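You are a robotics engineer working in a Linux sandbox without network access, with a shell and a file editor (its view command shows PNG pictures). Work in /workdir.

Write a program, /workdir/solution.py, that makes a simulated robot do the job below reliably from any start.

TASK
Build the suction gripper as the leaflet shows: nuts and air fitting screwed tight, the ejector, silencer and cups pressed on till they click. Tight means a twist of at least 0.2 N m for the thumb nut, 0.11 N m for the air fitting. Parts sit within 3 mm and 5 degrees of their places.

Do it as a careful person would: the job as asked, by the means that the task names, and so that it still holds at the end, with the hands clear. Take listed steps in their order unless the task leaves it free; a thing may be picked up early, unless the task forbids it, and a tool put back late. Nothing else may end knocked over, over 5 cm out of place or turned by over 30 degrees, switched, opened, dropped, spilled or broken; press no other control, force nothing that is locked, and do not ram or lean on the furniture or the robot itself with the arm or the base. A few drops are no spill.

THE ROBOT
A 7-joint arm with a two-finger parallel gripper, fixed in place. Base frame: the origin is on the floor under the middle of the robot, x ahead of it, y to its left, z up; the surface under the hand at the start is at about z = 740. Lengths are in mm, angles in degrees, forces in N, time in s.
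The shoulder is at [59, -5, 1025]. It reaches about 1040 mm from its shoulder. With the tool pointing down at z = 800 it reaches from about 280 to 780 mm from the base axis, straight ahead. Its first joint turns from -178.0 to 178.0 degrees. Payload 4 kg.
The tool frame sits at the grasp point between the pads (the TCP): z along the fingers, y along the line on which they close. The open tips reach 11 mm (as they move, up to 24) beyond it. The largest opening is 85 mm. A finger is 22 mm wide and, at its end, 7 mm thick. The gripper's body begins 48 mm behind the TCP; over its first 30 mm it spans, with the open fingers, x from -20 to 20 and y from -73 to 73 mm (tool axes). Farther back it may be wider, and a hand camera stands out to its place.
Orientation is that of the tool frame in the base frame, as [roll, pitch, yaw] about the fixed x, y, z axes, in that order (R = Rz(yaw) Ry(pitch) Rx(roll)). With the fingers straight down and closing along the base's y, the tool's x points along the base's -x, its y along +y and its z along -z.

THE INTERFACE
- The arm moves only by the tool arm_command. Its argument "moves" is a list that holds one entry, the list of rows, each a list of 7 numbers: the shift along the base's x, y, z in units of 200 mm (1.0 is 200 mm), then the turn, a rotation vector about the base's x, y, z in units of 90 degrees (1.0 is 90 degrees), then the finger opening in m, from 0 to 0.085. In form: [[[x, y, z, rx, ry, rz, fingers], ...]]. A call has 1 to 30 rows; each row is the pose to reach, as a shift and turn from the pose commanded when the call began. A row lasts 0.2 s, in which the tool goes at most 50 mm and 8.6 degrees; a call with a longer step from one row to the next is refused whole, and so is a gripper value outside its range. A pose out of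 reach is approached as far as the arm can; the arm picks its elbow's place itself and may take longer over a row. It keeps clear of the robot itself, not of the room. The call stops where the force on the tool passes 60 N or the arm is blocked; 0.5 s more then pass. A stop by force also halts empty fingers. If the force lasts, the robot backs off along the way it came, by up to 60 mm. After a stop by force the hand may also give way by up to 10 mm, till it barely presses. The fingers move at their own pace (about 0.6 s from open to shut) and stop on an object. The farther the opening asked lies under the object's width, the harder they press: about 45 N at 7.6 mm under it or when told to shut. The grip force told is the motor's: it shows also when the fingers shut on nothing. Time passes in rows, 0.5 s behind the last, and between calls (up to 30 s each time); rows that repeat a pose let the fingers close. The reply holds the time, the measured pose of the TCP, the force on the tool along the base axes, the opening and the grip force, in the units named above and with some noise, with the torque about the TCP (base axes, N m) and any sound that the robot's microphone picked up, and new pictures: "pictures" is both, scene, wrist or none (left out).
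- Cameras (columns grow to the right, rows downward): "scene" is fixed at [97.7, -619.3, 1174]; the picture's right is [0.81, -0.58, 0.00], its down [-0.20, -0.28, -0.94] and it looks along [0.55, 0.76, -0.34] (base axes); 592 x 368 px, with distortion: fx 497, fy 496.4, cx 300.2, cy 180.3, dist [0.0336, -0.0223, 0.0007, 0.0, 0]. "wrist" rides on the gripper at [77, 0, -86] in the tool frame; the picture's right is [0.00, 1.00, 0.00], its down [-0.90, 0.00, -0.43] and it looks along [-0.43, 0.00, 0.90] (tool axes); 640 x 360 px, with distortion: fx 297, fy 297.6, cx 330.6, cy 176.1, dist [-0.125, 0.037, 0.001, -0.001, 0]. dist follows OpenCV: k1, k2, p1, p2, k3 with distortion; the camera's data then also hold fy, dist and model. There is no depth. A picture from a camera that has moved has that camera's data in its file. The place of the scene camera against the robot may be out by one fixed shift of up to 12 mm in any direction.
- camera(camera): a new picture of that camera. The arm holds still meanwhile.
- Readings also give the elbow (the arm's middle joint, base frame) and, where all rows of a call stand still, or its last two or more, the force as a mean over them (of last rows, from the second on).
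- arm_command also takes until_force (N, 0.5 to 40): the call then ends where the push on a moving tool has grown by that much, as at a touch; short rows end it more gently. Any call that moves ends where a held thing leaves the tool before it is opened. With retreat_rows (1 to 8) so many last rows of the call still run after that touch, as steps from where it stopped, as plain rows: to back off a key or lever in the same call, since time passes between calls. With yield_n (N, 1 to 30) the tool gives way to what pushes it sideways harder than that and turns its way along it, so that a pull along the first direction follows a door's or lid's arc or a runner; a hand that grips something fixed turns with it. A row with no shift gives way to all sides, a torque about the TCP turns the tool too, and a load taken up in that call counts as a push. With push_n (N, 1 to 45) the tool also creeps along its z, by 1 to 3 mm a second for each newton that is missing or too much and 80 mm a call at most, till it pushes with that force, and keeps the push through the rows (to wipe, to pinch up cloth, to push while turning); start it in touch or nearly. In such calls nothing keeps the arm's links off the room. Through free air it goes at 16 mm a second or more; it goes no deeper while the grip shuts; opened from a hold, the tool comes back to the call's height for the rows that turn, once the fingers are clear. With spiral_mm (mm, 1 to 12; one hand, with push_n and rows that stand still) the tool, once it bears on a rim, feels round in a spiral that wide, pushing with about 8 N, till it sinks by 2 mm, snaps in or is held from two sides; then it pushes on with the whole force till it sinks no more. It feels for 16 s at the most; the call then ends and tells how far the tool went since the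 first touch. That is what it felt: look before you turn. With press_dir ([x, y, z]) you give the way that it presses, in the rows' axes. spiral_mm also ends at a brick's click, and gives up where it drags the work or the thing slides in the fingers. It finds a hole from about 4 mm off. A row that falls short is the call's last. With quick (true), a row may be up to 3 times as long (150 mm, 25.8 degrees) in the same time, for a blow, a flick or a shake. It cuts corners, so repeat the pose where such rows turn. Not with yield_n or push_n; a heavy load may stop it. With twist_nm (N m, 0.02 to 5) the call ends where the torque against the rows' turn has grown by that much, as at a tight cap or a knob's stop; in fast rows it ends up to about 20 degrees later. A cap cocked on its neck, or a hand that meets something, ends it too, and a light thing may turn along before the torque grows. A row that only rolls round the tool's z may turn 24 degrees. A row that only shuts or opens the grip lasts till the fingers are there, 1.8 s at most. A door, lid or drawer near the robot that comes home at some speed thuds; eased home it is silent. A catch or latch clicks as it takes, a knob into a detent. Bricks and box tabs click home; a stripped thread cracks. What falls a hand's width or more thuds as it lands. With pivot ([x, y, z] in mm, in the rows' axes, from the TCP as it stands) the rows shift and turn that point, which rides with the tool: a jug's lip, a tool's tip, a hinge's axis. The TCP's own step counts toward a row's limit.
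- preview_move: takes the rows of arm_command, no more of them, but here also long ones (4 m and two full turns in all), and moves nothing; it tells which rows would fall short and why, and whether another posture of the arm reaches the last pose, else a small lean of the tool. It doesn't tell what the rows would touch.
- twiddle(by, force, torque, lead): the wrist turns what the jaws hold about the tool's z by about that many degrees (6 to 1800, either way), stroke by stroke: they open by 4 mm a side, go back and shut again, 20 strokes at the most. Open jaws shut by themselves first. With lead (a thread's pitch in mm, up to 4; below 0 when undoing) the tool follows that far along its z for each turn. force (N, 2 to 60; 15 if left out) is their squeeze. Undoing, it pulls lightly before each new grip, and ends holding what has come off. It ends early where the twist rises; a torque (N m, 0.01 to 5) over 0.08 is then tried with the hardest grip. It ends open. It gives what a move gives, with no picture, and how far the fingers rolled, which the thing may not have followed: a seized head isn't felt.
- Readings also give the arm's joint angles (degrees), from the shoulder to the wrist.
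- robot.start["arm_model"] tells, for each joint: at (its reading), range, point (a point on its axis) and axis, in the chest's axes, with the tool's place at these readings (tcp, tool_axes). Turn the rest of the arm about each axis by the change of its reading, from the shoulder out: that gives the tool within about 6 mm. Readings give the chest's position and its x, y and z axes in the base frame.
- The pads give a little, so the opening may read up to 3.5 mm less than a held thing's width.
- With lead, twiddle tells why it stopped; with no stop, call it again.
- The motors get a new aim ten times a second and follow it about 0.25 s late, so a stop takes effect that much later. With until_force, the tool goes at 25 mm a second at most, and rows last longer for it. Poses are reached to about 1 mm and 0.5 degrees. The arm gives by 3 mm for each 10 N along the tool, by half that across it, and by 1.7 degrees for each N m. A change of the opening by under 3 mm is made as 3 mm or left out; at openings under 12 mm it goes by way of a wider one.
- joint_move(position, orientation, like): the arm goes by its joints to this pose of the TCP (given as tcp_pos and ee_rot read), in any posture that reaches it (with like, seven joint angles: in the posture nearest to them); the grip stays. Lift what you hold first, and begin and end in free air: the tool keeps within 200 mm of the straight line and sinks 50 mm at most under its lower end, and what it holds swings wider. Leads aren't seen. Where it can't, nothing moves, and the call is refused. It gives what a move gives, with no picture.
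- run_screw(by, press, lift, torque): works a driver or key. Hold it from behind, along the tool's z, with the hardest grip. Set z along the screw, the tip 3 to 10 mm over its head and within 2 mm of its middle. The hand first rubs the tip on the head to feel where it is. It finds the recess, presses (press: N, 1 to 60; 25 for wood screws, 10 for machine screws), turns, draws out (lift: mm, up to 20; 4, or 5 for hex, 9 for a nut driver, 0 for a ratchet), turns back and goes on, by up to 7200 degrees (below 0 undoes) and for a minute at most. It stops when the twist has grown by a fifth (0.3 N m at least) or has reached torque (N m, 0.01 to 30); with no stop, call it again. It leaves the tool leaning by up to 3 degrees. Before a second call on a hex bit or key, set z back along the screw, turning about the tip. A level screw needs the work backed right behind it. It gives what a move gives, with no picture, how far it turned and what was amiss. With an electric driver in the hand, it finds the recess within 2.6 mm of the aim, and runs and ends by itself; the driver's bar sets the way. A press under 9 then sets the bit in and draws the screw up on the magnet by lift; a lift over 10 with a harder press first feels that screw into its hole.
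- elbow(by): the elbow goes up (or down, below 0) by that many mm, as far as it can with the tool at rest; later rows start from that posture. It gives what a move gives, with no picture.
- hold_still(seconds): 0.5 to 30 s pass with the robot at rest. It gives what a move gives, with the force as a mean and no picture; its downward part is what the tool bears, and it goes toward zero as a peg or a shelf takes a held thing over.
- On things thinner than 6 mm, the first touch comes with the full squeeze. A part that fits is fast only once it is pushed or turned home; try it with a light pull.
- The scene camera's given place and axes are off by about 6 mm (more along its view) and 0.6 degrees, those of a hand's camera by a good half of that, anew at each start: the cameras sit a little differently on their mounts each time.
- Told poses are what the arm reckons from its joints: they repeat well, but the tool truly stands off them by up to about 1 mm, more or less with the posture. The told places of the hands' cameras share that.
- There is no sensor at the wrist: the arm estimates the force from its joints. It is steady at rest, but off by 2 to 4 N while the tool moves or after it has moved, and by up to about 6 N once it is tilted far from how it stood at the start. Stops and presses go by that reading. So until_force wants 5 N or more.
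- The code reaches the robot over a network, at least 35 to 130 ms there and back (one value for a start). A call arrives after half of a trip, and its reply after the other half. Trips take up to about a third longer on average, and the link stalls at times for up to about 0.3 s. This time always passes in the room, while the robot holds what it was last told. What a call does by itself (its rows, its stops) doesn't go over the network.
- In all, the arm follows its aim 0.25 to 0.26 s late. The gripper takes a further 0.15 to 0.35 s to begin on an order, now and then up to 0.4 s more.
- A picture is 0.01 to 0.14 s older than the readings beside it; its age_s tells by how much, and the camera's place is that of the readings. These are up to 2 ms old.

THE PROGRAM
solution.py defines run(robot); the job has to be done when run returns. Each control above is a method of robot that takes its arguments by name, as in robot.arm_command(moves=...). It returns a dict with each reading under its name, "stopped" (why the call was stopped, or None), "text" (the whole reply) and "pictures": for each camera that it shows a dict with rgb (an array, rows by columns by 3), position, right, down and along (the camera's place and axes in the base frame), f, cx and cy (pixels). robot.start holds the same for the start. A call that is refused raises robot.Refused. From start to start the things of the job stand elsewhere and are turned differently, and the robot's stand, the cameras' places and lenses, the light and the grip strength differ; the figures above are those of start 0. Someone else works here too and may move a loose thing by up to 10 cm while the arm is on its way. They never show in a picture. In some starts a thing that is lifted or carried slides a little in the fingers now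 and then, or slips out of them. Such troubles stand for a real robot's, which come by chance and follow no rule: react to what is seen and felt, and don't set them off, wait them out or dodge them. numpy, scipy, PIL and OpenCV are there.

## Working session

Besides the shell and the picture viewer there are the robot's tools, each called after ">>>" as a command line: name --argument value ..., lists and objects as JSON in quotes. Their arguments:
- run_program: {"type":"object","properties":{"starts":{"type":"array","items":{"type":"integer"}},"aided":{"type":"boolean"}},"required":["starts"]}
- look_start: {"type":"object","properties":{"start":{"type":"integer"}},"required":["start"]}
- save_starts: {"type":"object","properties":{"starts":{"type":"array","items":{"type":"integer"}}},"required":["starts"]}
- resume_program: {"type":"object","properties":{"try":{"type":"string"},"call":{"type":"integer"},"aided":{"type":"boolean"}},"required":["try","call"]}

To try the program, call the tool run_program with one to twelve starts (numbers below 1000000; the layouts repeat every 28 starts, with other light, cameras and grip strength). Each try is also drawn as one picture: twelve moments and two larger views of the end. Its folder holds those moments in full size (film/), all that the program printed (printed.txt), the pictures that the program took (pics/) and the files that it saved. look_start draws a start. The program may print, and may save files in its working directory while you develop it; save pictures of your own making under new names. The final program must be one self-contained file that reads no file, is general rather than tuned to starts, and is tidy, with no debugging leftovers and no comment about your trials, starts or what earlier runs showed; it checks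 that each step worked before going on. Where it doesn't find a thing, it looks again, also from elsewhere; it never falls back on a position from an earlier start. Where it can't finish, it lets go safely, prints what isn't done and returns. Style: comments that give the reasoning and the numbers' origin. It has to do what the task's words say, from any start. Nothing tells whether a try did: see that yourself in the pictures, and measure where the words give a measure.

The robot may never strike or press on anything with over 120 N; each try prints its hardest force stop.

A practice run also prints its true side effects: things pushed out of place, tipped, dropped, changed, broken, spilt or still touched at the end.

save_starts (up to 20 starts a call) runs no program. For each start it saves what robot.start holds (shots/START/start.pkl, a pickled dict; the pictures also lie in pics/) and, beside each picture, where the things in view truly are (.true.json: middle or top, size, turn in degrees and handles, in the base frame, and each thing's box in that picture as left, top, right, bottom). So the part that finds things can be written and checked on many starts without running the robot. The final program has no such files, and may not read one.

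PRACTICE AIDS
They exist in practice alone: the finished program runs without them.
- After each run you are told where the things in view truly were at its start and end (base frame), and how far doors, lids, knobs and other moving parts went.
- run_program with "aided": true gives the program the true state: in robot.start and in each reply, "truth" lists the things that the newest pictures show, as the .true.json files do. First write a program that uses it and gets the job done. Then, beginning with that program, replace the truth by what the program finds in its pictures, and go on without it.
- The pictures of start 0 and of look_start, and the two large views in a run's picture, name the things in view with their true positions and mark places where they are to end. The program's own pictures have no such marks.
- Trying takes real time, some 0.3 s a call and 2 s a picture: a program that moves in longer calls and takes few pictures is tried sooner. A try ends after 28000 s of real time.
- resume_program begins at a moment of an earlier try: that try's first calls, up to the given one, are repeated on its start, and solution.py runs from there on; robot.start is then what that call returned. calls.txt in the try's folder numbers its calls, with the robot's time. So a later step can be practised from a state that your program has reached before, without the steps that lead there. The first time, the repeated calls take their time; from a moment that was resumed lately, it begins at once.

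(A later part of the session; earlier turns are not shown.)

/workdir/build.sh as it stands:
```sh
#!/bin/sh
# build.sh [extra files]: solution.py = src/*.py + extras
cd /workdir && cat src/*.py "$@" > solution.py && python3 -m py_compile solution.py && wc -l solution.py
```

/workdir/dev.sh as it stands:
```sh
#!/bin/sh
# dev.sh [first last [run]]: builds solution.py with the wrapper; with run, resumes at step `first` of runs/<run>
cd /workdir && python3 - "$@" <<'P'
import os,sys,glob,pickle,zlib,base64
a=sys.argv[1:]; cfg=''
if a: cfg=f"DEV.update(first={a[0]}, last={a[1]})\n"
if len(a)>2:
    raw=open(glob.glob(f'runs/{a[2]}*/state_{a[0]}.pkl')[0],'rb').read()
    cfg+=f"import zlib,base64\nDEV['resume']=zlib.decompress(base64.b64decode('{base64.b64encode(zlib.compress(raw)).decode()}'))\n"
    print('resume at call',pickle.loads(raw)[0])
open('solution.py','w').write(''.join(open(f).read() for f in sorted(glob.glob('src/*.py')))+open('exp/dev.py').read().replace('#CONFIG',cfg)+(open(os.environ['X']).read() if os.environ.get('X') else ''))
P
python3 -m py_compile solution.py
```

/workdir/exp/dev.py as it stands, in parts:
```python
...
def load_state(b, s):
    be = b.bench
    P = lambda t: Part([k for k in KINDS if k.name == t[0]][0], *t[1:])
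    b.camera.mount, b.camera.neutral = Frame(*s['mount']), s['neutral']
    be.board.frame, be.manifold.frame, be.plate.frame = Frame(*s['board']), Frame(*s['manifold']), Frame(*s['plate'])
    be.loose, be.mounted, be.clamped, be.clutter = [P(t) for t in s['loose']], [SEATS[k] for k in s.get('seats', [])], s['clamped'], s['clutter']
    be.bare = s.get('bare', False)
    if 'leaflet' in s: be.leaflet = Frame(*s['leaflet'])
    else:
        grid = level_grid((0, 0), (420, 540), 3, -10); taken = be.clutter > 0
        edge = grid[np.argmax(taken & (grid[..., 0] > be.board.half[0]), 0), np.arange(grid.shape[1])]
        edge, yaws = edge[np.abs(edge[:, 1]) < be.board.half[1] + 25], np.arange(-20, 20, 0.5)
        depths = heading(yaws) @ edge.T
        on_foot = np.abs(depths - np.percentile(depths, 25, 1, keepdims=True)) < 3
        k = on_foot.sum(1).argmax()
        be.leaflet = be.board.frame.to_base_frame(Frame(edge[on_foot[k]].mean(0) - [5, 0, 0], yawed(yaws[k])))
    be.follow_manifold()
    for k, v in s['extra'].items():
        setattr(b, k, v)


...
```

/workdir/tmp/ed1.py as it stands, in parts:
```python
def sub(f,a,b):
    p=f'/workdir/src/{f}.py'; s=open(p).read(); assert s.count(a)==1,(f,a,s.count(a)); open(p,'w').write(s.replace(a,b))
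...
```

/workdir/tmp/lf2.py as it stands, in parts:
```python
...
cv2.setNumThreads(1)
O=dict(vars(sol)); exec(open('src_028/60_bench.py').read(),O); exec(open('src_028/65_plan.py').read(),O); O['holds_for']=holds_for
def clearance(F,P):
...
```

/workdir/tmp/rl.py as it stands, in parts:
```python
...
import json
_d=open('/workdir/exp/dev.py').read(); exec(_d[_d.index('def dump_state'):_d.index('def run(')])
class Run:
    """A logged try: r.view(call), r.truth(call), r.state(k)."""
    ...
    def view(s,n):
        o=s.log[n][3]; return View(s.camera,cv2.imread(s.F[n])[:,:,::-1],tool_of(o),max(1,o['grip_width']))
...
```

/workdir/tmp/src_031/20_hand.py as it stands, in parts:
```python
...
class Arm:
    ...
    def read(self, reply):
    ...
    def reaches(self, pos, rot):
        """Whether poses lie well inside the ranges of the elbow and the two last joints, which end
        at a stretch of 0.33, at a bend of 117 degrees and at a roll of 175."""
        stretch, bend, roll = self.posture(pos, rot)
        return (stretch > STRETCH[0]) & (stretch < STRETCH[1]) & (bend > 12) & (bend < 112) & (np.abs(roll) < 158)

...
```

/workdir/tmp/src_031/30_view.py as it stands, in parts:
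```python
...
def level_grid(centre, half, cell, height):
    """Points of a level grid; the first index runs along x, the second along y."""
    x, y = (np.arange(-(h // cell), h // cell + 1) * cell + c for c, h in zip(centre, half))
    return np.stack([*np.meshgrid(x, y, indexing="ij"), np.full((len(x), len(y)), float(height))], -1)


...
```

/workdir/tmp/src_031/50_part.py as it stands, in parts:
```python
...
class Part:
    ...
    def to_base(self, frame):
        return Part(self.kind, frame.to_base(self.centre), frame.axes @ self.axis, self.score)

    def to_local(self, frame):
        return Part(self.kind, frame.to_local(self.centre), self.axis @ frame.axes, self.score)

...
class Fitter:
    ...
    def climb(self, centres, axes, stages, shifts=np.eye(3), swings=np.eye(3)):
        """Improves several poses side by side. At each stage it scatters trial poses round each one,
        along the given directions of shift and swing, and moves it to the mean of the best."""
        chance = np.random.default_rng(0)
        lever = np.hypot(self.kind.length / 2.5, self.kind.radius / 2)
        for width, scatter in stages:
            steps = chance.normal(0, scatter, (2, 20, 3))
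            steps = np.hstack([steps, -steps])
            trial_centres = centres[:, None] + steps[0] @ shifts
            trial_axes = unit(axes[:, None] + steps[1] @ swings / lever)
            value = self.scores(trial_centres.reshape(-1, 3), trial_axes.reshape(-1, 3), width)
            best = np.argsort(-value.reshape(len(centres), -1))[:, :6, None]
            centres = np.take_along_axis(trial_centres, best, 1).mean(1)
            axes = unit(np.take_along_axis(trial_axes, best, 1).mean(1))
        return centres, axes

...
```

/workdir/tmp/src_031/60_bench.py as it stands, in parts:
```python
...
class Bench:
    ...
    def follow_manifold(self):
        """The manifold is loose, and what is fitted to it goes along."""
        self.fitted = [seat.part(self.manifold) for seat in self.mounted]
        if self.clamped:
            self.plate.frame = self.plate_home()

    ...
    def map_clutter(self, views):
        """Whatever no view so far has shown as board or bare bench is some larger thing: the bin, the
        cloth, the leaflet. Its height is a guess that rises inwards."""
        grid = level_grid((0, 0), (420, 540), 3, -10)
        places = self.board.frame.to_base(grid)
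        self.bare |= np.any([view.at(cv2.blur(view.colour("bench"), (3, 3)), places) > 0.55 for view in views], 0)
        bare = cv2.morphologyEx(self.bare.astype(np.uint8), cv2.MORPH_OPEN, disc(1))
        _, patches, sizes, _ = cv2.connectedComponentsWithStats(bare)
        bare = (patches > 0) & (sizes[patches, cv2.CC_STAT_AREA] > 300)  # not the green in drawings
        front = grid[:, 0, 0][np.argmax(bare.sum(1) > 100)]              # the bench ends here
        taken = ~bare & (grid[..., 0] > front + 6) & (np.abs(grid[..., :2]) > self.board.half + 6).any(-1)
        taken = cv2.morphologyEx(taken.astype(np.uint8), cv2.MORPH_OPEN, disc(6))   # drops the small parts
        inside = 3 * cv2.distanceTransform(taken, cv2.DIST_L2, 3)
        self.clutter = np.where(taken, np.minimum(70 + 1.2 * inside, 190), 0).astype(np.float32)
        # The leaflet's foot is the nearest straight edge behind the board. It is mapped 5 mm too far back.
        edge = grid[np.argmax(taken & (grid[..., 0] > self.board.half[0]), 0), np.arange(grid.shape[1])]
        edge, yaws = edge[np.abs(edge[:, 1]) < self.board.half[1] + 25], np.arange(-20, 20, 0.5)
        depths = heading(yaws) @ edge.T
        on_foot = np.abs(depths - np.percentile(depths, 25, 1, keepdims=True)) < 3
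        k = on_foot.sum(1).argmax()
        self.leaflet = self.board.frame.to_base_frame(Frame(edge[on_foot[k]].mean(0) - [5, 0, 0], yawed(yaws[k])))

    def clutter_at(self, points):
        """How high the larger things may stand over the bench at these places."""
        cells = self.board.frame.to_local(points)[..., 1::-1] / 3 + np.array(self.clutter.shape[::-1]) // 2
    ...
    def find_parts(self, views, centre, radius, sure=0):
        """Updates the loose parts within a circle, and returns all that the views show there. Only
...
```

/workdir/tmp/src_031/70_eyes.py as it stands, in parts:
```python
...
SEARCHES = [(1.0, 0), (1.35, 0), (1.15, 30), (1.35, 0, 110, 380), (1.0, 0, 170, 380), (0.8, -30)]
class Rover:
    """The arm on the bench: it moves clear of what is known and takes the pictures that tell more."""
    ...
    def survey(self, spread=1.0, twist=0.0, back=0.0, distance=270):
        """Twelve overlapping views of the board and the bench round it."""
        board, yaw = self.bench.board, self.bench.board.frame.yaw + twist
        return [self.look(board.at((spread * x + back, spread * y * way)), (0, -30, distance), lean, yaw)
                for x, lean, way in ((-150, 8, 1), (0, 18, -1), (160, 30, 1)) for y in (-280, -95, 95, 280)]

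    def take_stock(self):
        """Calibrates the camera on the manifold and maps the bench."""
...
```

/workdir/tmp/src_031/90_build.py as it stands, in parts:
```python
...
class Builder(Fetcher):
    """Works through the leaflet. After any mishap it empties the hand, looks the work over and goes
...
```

```bash
cd /workdir/tmp && python3 - <<'E'
from ed1 import sub
sub('60_bench','''        self.clutter = np.where(taken, np.minimum(70 + 1.2 * inside, 190), 0).astype(np.float32)
        # The leaflet's foot is the nearest straight edge behind the board. It is mapped 5 mm too far back.
        edge = grid[np.argmax(taken & (grid[..., 0] > self.board.half[0]), 0), np.arange(grid.shape[1])]
        edge, yaws = edge[np.abs(edge[:, 1]) < self.board.half[1] + 25], np.arange(-20, 20, 0.5)
''','''        self.clutter = np.where(taken, np.minimum(70 + 1.2 * inside, 190), 0).astype(np.float32)
        self.place_leaflet(grid)

    def place_leaflet(self, grid):
        """Its foot is the nearest straight edge behind the board. As the cameras see a little way under
        the sheet, that edge is mapped 5 mm too far back."""
        behind = (self.clutter > 0) & (grid[..., 0] > self.board.half[0])
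        behind[-1] = True
        edge = grid[behind.argmax(0), np.arange(grid.shape[1])]
        edge, yaws = edge[np.abs(edge[:, 1]) < self.board.half[1] + 25], np.arange(-20, 20, 0.5)
''')
sub('50_part','it scatters trial poses round each one','it scatters new poses round each one')
s=open('/workdir/src/50_part.py').read().replace('trial_centres','new_centres').replace('trial_axes','new_axes'); open('/workdir/src/50_part.py','w').write(s)
s=open('/workdir/exp/dev.py').read()
i=s.index("    else:\n        grid = level_grid((0, 0), (420, 540), 3, -10); taken"); j=s.index("    be.follow_manifold()")
open('/workdir/exp/dev.py','w').write(s[:i]+"    else: be.place_leaflet(level_grid((0, 0), (420, 540), 3, -10))\n"+s[j:])
E
cat > lf4.py <<'E'
from rl import *
r=Run('030_start288',13); b=r.bench; print(b.board.frame.to_local(b.leaflet.origin),b.leaflet.yaw-b.board.frame.yaw)
V=[r.view(n) for n in sorted(r.F) if n<425]; print(len(V))
b.map_clutter(V); print(b.board.frame.to_local(b.leaflet.origin),b.leaflet.yaw-b.board.frame.yaw)
# nothing mapped beside the leaflet
g=level_grid((0,0),(420,540),3,-10); P=b.board.frame.to_base(g)
b.clutter[(g[...,0]>165)&(np.abs(b.leaflet.to_local(P)[...,1])>203)]=0; b.place_leaflet(g); print(b.board.frame.to_local(b.leaflet.origin),b.leaflet.yaw-b.board.frame.yaw)
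# reach of the two far surveys in the nearest and farthest layouts
for name in ('031_start389','031_start381','031_start373','031_start372','031_start366'):
    r=Run(name,1); b=r.bench; rov=Rover.__new__(Rover); rov.arm,rov.bench,rov.camera=r.arm,b,r.camera; got=[]
    rov.go=lambda pos,rot,**k: got.append((pos,rot)); rov.view=lambda: None
    for s in SEARCHES:
        got.clear(); rov.survey(*s); pos=np.array([g[0] for g in got]); rot=np.array([g[1] for g in got])
        print(name,s,'unreachable',int((~r.arm.reaches(pos,rot)).sum()),'z',pos[:,2].min().round(),pos[:,2].max().round())
E
python3 lf4.py
```

```text
[230.58  48.   -10.  ] -9.999999434204899
55
[231.79  48.   -10.  ] -9.499999461607642
[231.79  48.   -10.  ] -9.499999461607642
031_start389 (1.0, 0) unreachable 0 z 902.0 916.0
031_start389 (1.35, 0) unreachable 0 z 902.0 955.0
031_start389 (1.15, 30) unreachable 0 z 902.0 929.0
031_start389 (1.35, 0, 110, 380) unreachable 0 z 999.0 1020.0
031_start389 (1.0, 0, 170, 380) unreachable 0 z 1006.0 1020.0
031_start389 (0.8, -30) unreachable 0 z 902.0 916.0
031_start381 (1.0, 0) unreachable 0 z 911.0 924.0
031_start381 (1.35, 0) unreachable 0 z 911.0 952.0
031_start381 (1.15, 30) unreachable 0 z 911.0 924.0
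031_start381 (1.35, 0, 110, 380) unreachable 0 z 980.0 1030.0
031_start381 (1.0, 0, 170, 380) unreachable 0 z 1000.0 1030.0
031_start381 (0.8, -30) unreachable 0 z 911.0 924.0
031_start373 (1.0, 0) unreachable 0 z 907.0 920.0
031_start373 (1.35, 0) unreachable 0 z 907.0 961.0
031_start373 (1.15, 30) unreachable 0 z 907.0 934.0
031_start373 (1.35, 0, 110, 380) unreachable 0 z 976.0 1026.0
031_start373 (1.0, 0, 170, 380) unreachable 0 z 996.0 1026.0
031_start373 (0.8, -30) unreachable 0 z 907.0 920.0
031_start372 (1.0, 0) unreachable 0 z 906.0 921.0
031_start372 (1.35, 0) unreachable 0 z 906.0 933.0
031_start372 (1.15, 30) unreachable 0 z 906.0 921.0
031_start372 (1.35, 0, 110, 380) unreachable 0 z 951.0 1025.0
031_start372 (1.0, 0, 170, 380) unreachable 0 z 986.0 1025.0
031_start372 (0.8, -30) unreachable 0 z 906.0 920.0
031_start366 (1.0, 0) unreachable 0 z 906.0 921.0
031_start366 (1.35, 0) unreachable 0 z 906.0 960.0
031_start366 (1.15, 30) unreachable 0 z 906.0 921.0
031_start366 (1.35, 0, 110, 380) unreachable 0 z 1003.0 1026.0
031_start366 (1.0, 0, 170, 380) unreachable 0 z 1010.0 1026.0
031_start366 (0.8, -30) unreachable 0 z 906.0 921.0
```

```bash
cd /workdir && cat > exp/x_far.py <<'E'


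def build(self):
    self.take_stock()
    bench, views = self.bench, []
    first = bench.leaflet
    for search in SEARCHES[3:5]:
        views = views[-12:] + self.survey(*search)
        bench.map_clutter(views)
        bench.loose = []
        bench.find_parts(views, bench.board.frame.origin, 600)
        print(search, len(bench.loose), 'parts; leaflet', bench.leaflet.origin - first.origin, round(bench.leaflet.yaw - first.yaw, 1))
Builder.build = build
E
X=exp/x_far.py ./dev.sh
```

```text
(no output)
```

>>> run_program --starts '[19,21,1,14]'

```text
start 19: the program ran to its end; ended at 167 s after 37 calls; force stops 0; side effects: none; picture: runs/032_start19/film.png
truly, at the start (base frame, mm): gripper manifold middle [554.0, 130.0, 778.0], turned -90.0 degrees; bronze filter middle [663.0, 319.0, 757.0], turned -93.0 degrees; cup stem middle [582.0, 433.0, 779.0], turned -116.0 degrees; bronze filter middle [346.0, 436.0, 757.0], turned 6.0 degrees; cup stem middle [326.0, 215.0, 769.0], turned 18.0 degrees; bronze filter middle [355.0, 97.0, 757.0], turned -49.0 degrees; cup stem middle [387.0, 435.0, 779.0], turned -59.0 degrees; bronze filter middle [360.0, 31.0, 757.0], turned -92.0 degrees; cup stem middle [365.0, -54.0, 779.0], turned 14.0 degrees; clamp plate middle [426.0, 157.0, 770.0], turned -91.0 degrees; thumb nut middle [373.0, 347.0, 757.0], turned -17.0 degrees; thumb nut middle [333.0, 158.0, 749.0], turned -176.0 degrees; air fitting middle [665.0, 114.0, 761.0], turned -77.0 degrees; ejector cartridge middle [667.0, 63.0, 761.0], turned 118.0 degrees; silencer middle [649.0, -48.0, 761.0], turned 123.0 degrees; suction cup middle [657.0, 259.0, 765.0], turned -58.0 degrees
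truly, at the end (base frame, mm): gripper manifold middle [554.0, 130.0, 778.0], turned -90.0 degrees; bronze filter middle [663.0, 319.0, 757.0], turned -93.0 degrees; cup stem middle [582.0, 433.0, 779.0], turned -116.0 degrees; bronze filter middle [346.0, 436.0, 757.0], turned 6.0 degrees; cup stem middle [326.0, 215.0, 769.0], turned 18.0 degrees; bronze filter middle [355.0, 97.0, 757.0], turned -49.0 degrees; cup stem middle [387.0, 435.0, 779.0], turned -59.0 degrees; bronze filter middle [360.0, 31.0, 757.0], turned -92.0 degrees; cup stem middle [365.0, -54.0, 779.0], turned 14.0 degrees; clamp plate middle [426.0, 157.0, 770.0], turned -91.0 degrees; thumb nut middle [373.0, 347.0, 757.0], turned -17.0 degrees; thumb nut middle [333.0, 158.0, 749.0], turned -176.0 degrees; air fitting middle [663.0, 113.0, 761.0], turned -163.0 degrees; ejector cartridge middle [665.0, 62.0, 761.0], turned -148.0 degrees; silencer middle [648.0, -49.0, 762.0], turned -147.0 degrees; suction cup middle [657.0, 259.0, 765.0], turned -58.0 degrees
Not finished: 'tuple' object has no attribute 'startswith'. Not fitted: filter, filter, filter, filter, stem, stem, stem, stem, thumb nut, thumb nut, air fitting, ejector, silencer, cup, cup, cup, cup, plate.
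seats 0 real 229

start 21: the program ran to its end; ended at 168 s after 37 calls; force stops 0; side effects: none; picture: runs/032_start21/film.png
truly, at the start (base frame, mm): gripper manifold middle [604.0, 180.0, 778.0], turned -90.0 degrees; bronze filter middle [720.0, 384.0, 757.0], turned 141.0 degrees; cup stem middle [508.0, 397.0, 779.0], turned -10.0 degrees; bronze filter middle [673.0, 449.0, 757.0], turned 66.0 degrees; cup stem middle [482.0, 469.0, 779.0], turned 71.0 degrees; bronze filter middle [731.0, 471.0, 748.0], turned 91.0 degrees; cup stem middle [380.0, 157.0, 769.0], turned 93.0 degrees; bronze filter middle [706.0, 225.0, 757.0], turned -8.0 degrees; cup stem middle [652.0, 396.0, 779.0], turned -134.0 degrees; clamp plate middle [456.0, 144.0, 770.0], turned 89.0 degrees; thumb nut middle [618.0, 489.0, 757.0], turned -116.0 degrees; thumb nut middle [424.0, 393.0, 757.0], turned -77.0 degrees; air fitting middle [738.0, -98.0, 751.0], turned 83.0 degrees; ejector cartridge middle [484.0, -28.0, 761.0], turned 12.0 degrees; silencer middle [430.0, -61.0, 761.0], turned 160.0 degrees; suction cup middle [711.0, 129.0, 765.0], turned 166.0 degrees
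truly, at the end (base frame, mm): gripper manifold middle [604.0, 180.0, 778.0], turned -90.0 degrees; bronze filter middle [720.0, 384.0, 757.0], turned 141.0 degrees; cup stem middle [508.0, 397.0, 779.0], turned -10.0 degrees; bronze filter middle [673.0, 449.0, 757.0], turned 66.0 degrees; cup stem middle [482.0, 469.0, 779.0], turned 71.0 degrees; cup stem middle [380.0, 157.0, 769.0], turned 93.0 degrees; bronze filter middle [706.0, 225.0, 757.0], turned -8.0 degrees; cup stem middle [652.0, 396.0, 779.0], turned -134.0 degrees; clamp plate middle [456.0, 144.0, 770.0], turned 89.0 degrees; thumb nut middle [618.0, 489.0, 757.0], turned -116.0 degrees; thumb nut middle [424.0, 393.0, 757.0], turned -77.0 degrees; air fitting middle [738.0, -98.0, 751.0], turned 83.0 degrees; ejector cartridge middle [484.0, -30.0, 761.0], turned -78.0 degrees; silencer middle [431.0, -60.0, 762.0], turned 71.0 degrees; suction cup middle [711.0, 129.0, 765.0], turned 166.0 degrees; suction cup middle [681.0, 42.0, 765.0], turned 126.0 degrees
Not finished: 'tuple' object has no attribute 'startswith'. Not fitted: filter, filter, filter, filter, stem, stem, stem, stem, thumb nut, thumb nut, air fitting, ejector, silencer, cup, cup, cup, cup, plate.
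seats 0 real 227

start 1: the program ran to its end; ended at 167 s after 36 calls; force stops 0; side effects: none; picture: runs/032_start1/film.png
truly, at the start (base frame, mm): gripper manifold middle [654.0, 30.0, 778.0], turned -90.0 degrees; bronze filter middle [573.0, 379.0, 747.0], turned -84.0 degrees; cup stem middle [764.0, 308.0, 779.0], turned -50.0 degrees; bronze filter middle [509.0, 207.0, 757.0], turned 92.0 degrees; cup stem middle [530.0, 257.0, 779.0], turned -42.0 degrees; bronze filter middle [701.0, 328.0, 757.0], turned -19.0 degrees; cup stem middle [620.0, 303.0, 779.0], turned 71.0 degrees; bronze filter middle [757.0, 237.0, 757.0], turned 76.0 degrees; cup stem middle [480.0, 338.0, 779.0], turned 147.0 degrees; clamp plate middle [525.0, -1.0, 770.0], turned 89.0 degrees; thumb nut middle [436.0, 183.0, 752.0], turned -125.0 degrees; thumb nut middle [444.0, 252.0, 757.0], turned -41.0 degrees; air fitting middle [575.0, -247.0, 761.0], turned 157.0 degrees; ejector cartridge middle [648.0, -101.0, 761.0], turned -8.0 degrees; silencer middle [515.0, -221.0, 761.0], turned 166.0 degrees; suction cup middle [752.0, 170.0, 765.0], turned -128.0 degrees
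truly, at the end (base frame, mm): gripper manifold middle [654.0, 30.0, 778.0], turned -90.0 degrees; bronze filter middle [573.0, 379.0, 747.0], turned -84.0 degrees; cup stem middle [764.0, 308.0, 779.0], turned -50.0 degrees; bronze filter middle [509.0, 207.0, 757.0], turned 92.0 degrees; cup stem middle [530.0, 257.0, 779.0], turned -42.0 degrees; bronze filter middle [701.0, 328.0, 757.0], turned -19.0 degrees; cup stem middle [620.0, 303.0, 779.0], turned 71.0 degrees; bronze filter middle [757.0, 237.0, 757.0], turned 76.0 degrees; cup stem middle [480.0, 338.0, 779.0], turned 147.0 degrees; clamp plate middle [525.0, -1.0, 770.0], turned 89.0 degrees; thumb nut middle [436.0, 183.0, 752.0], turned -125.0 degrees; thumb nut middle [444.0, 252.0, 757.0], turned -41.0 degrees; air fitting middle [575.0, -246.0, 761.0], turned 90.0 degrees; ejector cartridge middle [648.0, -99.0, 761.0], turned 80.0 degrees; silencer middle [516.0, -220.0, 762.0], turned 77.0 degrees; suction cup middle [752.0, 170.0, 765.0], turned -128.0 degrees
Not finished: 'tuple' object has no attribute 'startswith'. Not fitted: filter, filter, filter, filter, stem, stem, stem, stem, thumb nut, thumb nut, air fitting, ejector, silencer, cup, cup, cup, cup, plate.
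seats 0 real 221

start 14: the program ran to its end; ended at 170 s after 37 calls; force stops 0; side effects: none; picture: runs/032_start14/film.png
truly, at the start (base frame, mm): gripper manifold middle [604.0, 180.0, 778.0], turned -90.0 degrees; bronze filter middle [590.0, 452.0, 757.0], turned -23.0 degrees; cup stem middle [522.0, 304.0, 779.0], turned -158.0 degrees; bronze filter middle [689.0, 405.0, 757.0], turned -170.0 degrees; cup stem middle [477.0, 554.0, 749.0], turned -165.0 degrees; bronze filter middle [525.0, 449.0, 757.0], turned -60.0 degrees; cup stem middle [563.0, 396.0, 779.0], turned -11.0 degrees; bronze filter middle [398.0, 374.0, 757.0], turned 32.0 degrees; cup stem middle [531.0, 549.0, 749.0], turned 175.0 degrees; clamp plate middle [420.0, 200.0, 770.0], turned 85.0 degrees; thumb nut middle [698.0, 270.0, 757.0], turned -38.0 degrees; thumb nut middle [653.0, 451.0, 757.0], turned -165.0 degrees; air fitting middle [432.0, -20.0, 761.0], turned 4.0 degrees; ejector cartridge middle [449.0, 52.0, 761.0], turned 11.0 degrees; silencer middle [838.0, -69.0, 752.0], turned 169.0 degrees; suction cup middle [719.0, 223.0, 765.0], turned 91.0 degrees
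truly, at the end (base frame, mm): gripper manifold middle [604.0, 180.0, 778.0], turned -90.0 degrees; bronze filter middle [590.0, 452.0, 757.0], turned -23.0 degrees; cup stem middle [522.0, 304.0, 779.0], turned -158.0 degrees; bronze filter middle [689.0, 405.0, 757.0], turned -170.0 degrees; cup stem middle [477.0, 554.0, 749.0], turned -165.0 degrees; bronze filter middle [525.0, 449.0, 757.0], turned -60.0 degrees; cup stem middle [563.0, 396.0, 779.0], turned -11.0 degrees; bronze filter middle [398.0, 374.0, 757.0], turned 32.0 degrees; cup stem middle [531.0, 549.0, 749.0], turned 175.0 degrees; clamp plate middle [420.0, 200.0, 770.0], turned 85.0 degrees; thumb nut middle [698.0, 270.0, 757.0], turned -38.0 degrees; thumb nut middle [653.0, 451.0, 757.0], turned -165.0 degrees; air fitting middle [432.0, -20.0, 761.0], turned 4.0 degrees; ejector cartridge middle [449.0, 52.0, 761.0], turned 11.0 degrees; silencer middle [838.0, -69.0, 752.0], turned 169.0 degrees; suction cup middle [719.0, 223.0, 765.0], turned 91.0 degrees
Not finished: 'tuple' object has no attribute 'startswith'. Not fitted: filter, filter, filter, filter, stem, stem, stem, stem, thumb nut, thumb nut, air fitting, ejector, silencer, cup, cup, cup, cup, plate.
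seats 0 real 237
```

```bash
cd /workdir && grep -h PRINT runs/032_*/log.txt | grep -v Not; sed -i 's/print(search, len/print(str(search), len/' exp/x_far.py && X=exp/x_far.py ./dev.sh
```

```text
PRINT (1.35, 0, 110, 380) 17 parts; leaflet [ 0. -0.  0.] 0.0
PRINT (1.35, 0, 110, 380) 17 parts; leaflet [-0.9  4.5 -0. ] -0.5
PRINT (1.35, 0, 110, 380) 17 parts; leaflet [ 0.  -1.5  0. ] 0.0
PRINT (1.35, 0, 110, 380) 16 parts; leaflet [ 0.3 -4.5  0. ] 0.5
```

>>> run_program --starts '[19,1]'

```text
start 19: the program ran to its end; ended at 223 s after 49 calls; force stops 0; side effects: none; picture: runs/033_start19/film.png
truly, at the start (base frame, mm): gripper manifold middle [554.0, 130.0, 778.0], turned -90.0 degrees; bronze filter middle [663.0, 319.0, 757.0], turned -93.0 degrees; cup stem middle [582.0, 433.0, 779.0], turned -116.0 degrees; bronze filter middle [346.0, 436.0, 757.0], turned 6.0 degrees; cup stem middle [326.0, 215.0, 769.0], turned 18.0 degrees; bronze filter middle [355.0, 97.0, 757.0], turned -49.0 degrees; cup stem middle [387.0, 435.0, 779.0], turned -59.0 degrees; bronze filter middle [360.0, 31.0, 757.0], turned -92.0 degrees; cup stem middle [365.0, -54.0, 779.0], turned 14.0 degrees; clamp plate middle [426.0, 157.0, 770.0], turned -91.0 degrees; thumb nut middle [373.0, 347.0, 757.0], turned -17.0 degrees; thumb nut middle [333.0, 158.0, 749.0], turned -176.0 degrees; air fitting middle [665.0, 114.0, 761.0], turned -77.0 degrees; ejector cartridge middle [667.0, 63.0, 761.0], turned 118.0 degrees; silencer middle [649.0, -48.0, 761.0], turned 123.0 degrees; suction cup middle [657.0, 259.0, 765.0], turned -58.0 degrees
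truly, at the end (base frame, mm): gripper manifold middle [554.0, 130.0, 778.0], turned -90.0 degrees; bronze filter middle [663.0, 319.0, 757.0], turned -93.0 degrees; cup stem middle [582.0, 433.0, 779.0], turned -116.0 degrees; bronze filter middle [346.0, 436.0, 757.0], turned 6.0 degrees; cup stem middle [326.0, 215.0, 769.0], turned 18.0 degrees; bronze filter middle [355.0, 97.0, 757.0], turned -49.0 degrees; cup stem middle [387.0, 435.0, 779.0], turned -59.0 degrees; bronze filter middle [360.0, 31.0, 757.0], turned -92.0 degrees; cup stem middle [365.0, -54.0, 779.0], turned 14.0 degrees; clamp plate middle [426.0, 157.0, 770.0], turned -91.0 degrees; thumb nut middle [373.0, 347.0, 757.0], turned -17.0 degrees; thumb nut middle [333.0, 158.0, 749.0], turned -176.0 degrees; air fitting middle [663.0, 113.0, 761.0], turned -163.0 degrees; ejector cartridge middle [665.0, 62.0, 761.0], turned -148.0 degrees; silencer middle [648.0, -49.0, 762.0], turned -147.0 degrees; suction cup middle [657.0, 259.0, 765.0], turned -58.0 degrees
(1.35, 0, 110, 380) 17 parts; leaflet [ 0.  -1.5  0. ] 0.0
(1.0, 0, 170, 380) 17 parts; leaflet [ 0.  -1.5  0. ] 0.0
The suction gripper is built.
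seats 0 real 240

start 1: the program ran to its end; ended at 223 s after 48 calls; force stops 0; side effects: none; picture: runs/033_start1/film.png
truly, at the start (base frame, mm): gripper manifold middle [654.0, 30.0, 778.0], turned -90.0 degrees; bronze filter middle [573.0, 379.0, 747.0], turned -84.0 degrees; cup stem middle [764.0, 308.0, 779.0], turned -50.0 degrees; bronze filter middle [509.0, 207.0, 757.0], turned 92.0 degrees; cup stem middle [530.0, 257.0, 779.0], turned -42.0 degrees; bronze filter middle [701.0, 328.0, 757.0], turned -19.0 degrees; cup stem middle [620.0, 303.0, 779.0], turned 71.0 degrees; bronze filter middle [757.0, 237.0, 757.0], turned 76.0 degrees; cup stem middle [480.0, 338.0, 779.0], turned 147.0 degrees; clamp plate middle [525.0, -1.0, 770.0], turned 89.0 degrees; thumb nut middle [436.0, 183.0, 752.0], turned -125.0 degrees; thumb nut middle [444.0, 252.0, 757.0], turned -41.0 degrees; air fitting middle [575.0, -247.0, 761.0], turned 157.0 degrees; ejector cartridge middle [648.0, -101.0, 761.0], turned -8.0 degrees; silencer middle [515.0, -221.0, 761.0], turned 166.0 degrees; suction cup middle [752.0, 170.0, 765.0], turned -128.0 degrees
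truly, at the end (base frame, mm): gripper manifold middle [654.0, 30.0, 778.0], turned -90.0 degrees; bronze filter middle [573.0, 379.0, 747.0], turned -84.0 degrees; cup stem middle [764.0, 308.0, 779.0], turned -50.0 degrees; bronze filter middle [509.0, 207.0, 757.0], turned 92.0 degrees; cup stem middle [530.0, 257.0, 779.0], turned -42.0 degrees; bronze filter middle [701.0, 328.0, 757.0], turned -19.0 degrees; cup stem middle [620.0, 303.0, 779.0], turned 71.0 degrees; bronze filter middle [757.0, 237.0, 757.0], turned 76.0 degrees; cup stem middle [480.0, 338.0, 779.0], turned 147.0 degrees; clamp plate middle [525.0, -1.0, 770.0], turned 89.0 degrees; thumb nut middle [436.0, 183.0, 752.0], turned -125.0 degrees; thumb nut middle [444.0, 252.0, 757.0], turned -41.0 degrees; air fitting middle [575.0, -246.0, 761.0], turned 90.0 degrees; ejector cartridge middle [648.0, -99.0, 761.0], turned 80.0 degrees; silencer middle [516.0, -220.0, 762.0], turned 77.0 degrees; suction cup middle [752.0, 170.0, 765.0], turned -128.0 degrees
(1.35, 0, 110, 380) 17 parts; leaflet [0.4 3.  0. ] 0.0
(1.0, 0, 170, 380) 17 parts; leaflet [0.4 3.  0. ] 0.0
The suction gripper is built.
seats 0 real 229
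```

```bash
cd /workdir && ./build.sh && awk 'length>120' solution.py; rm -rf tmp/src_034; cp -r src tmp/src_034; md5sum solution.py; tail -16 solution.py
```

```text
2071 solution.py
11ae490ab9574c13da329e116b37b54d  solution.py


def run(robot):
    builder = Builder(robot)
    try:
        builder.build()
        print("The suction gripper is built.")
    except Exception as trouble:             # whatever the cause, it reports, lets go and returns
        bench = builder.bench
        left = [seat.kind.name for seat in SEATS if seat not in bench.mounted] + ["plate"] * (not bench.clamped)
        print(f"Not finished: {trouble}. Not fitted: {', '.join(left) or 'nothing'}.")
    finally:
        with suppress(Mishap):
            if builder.grasp:
                builder.recover()
            builder.go_home()
```

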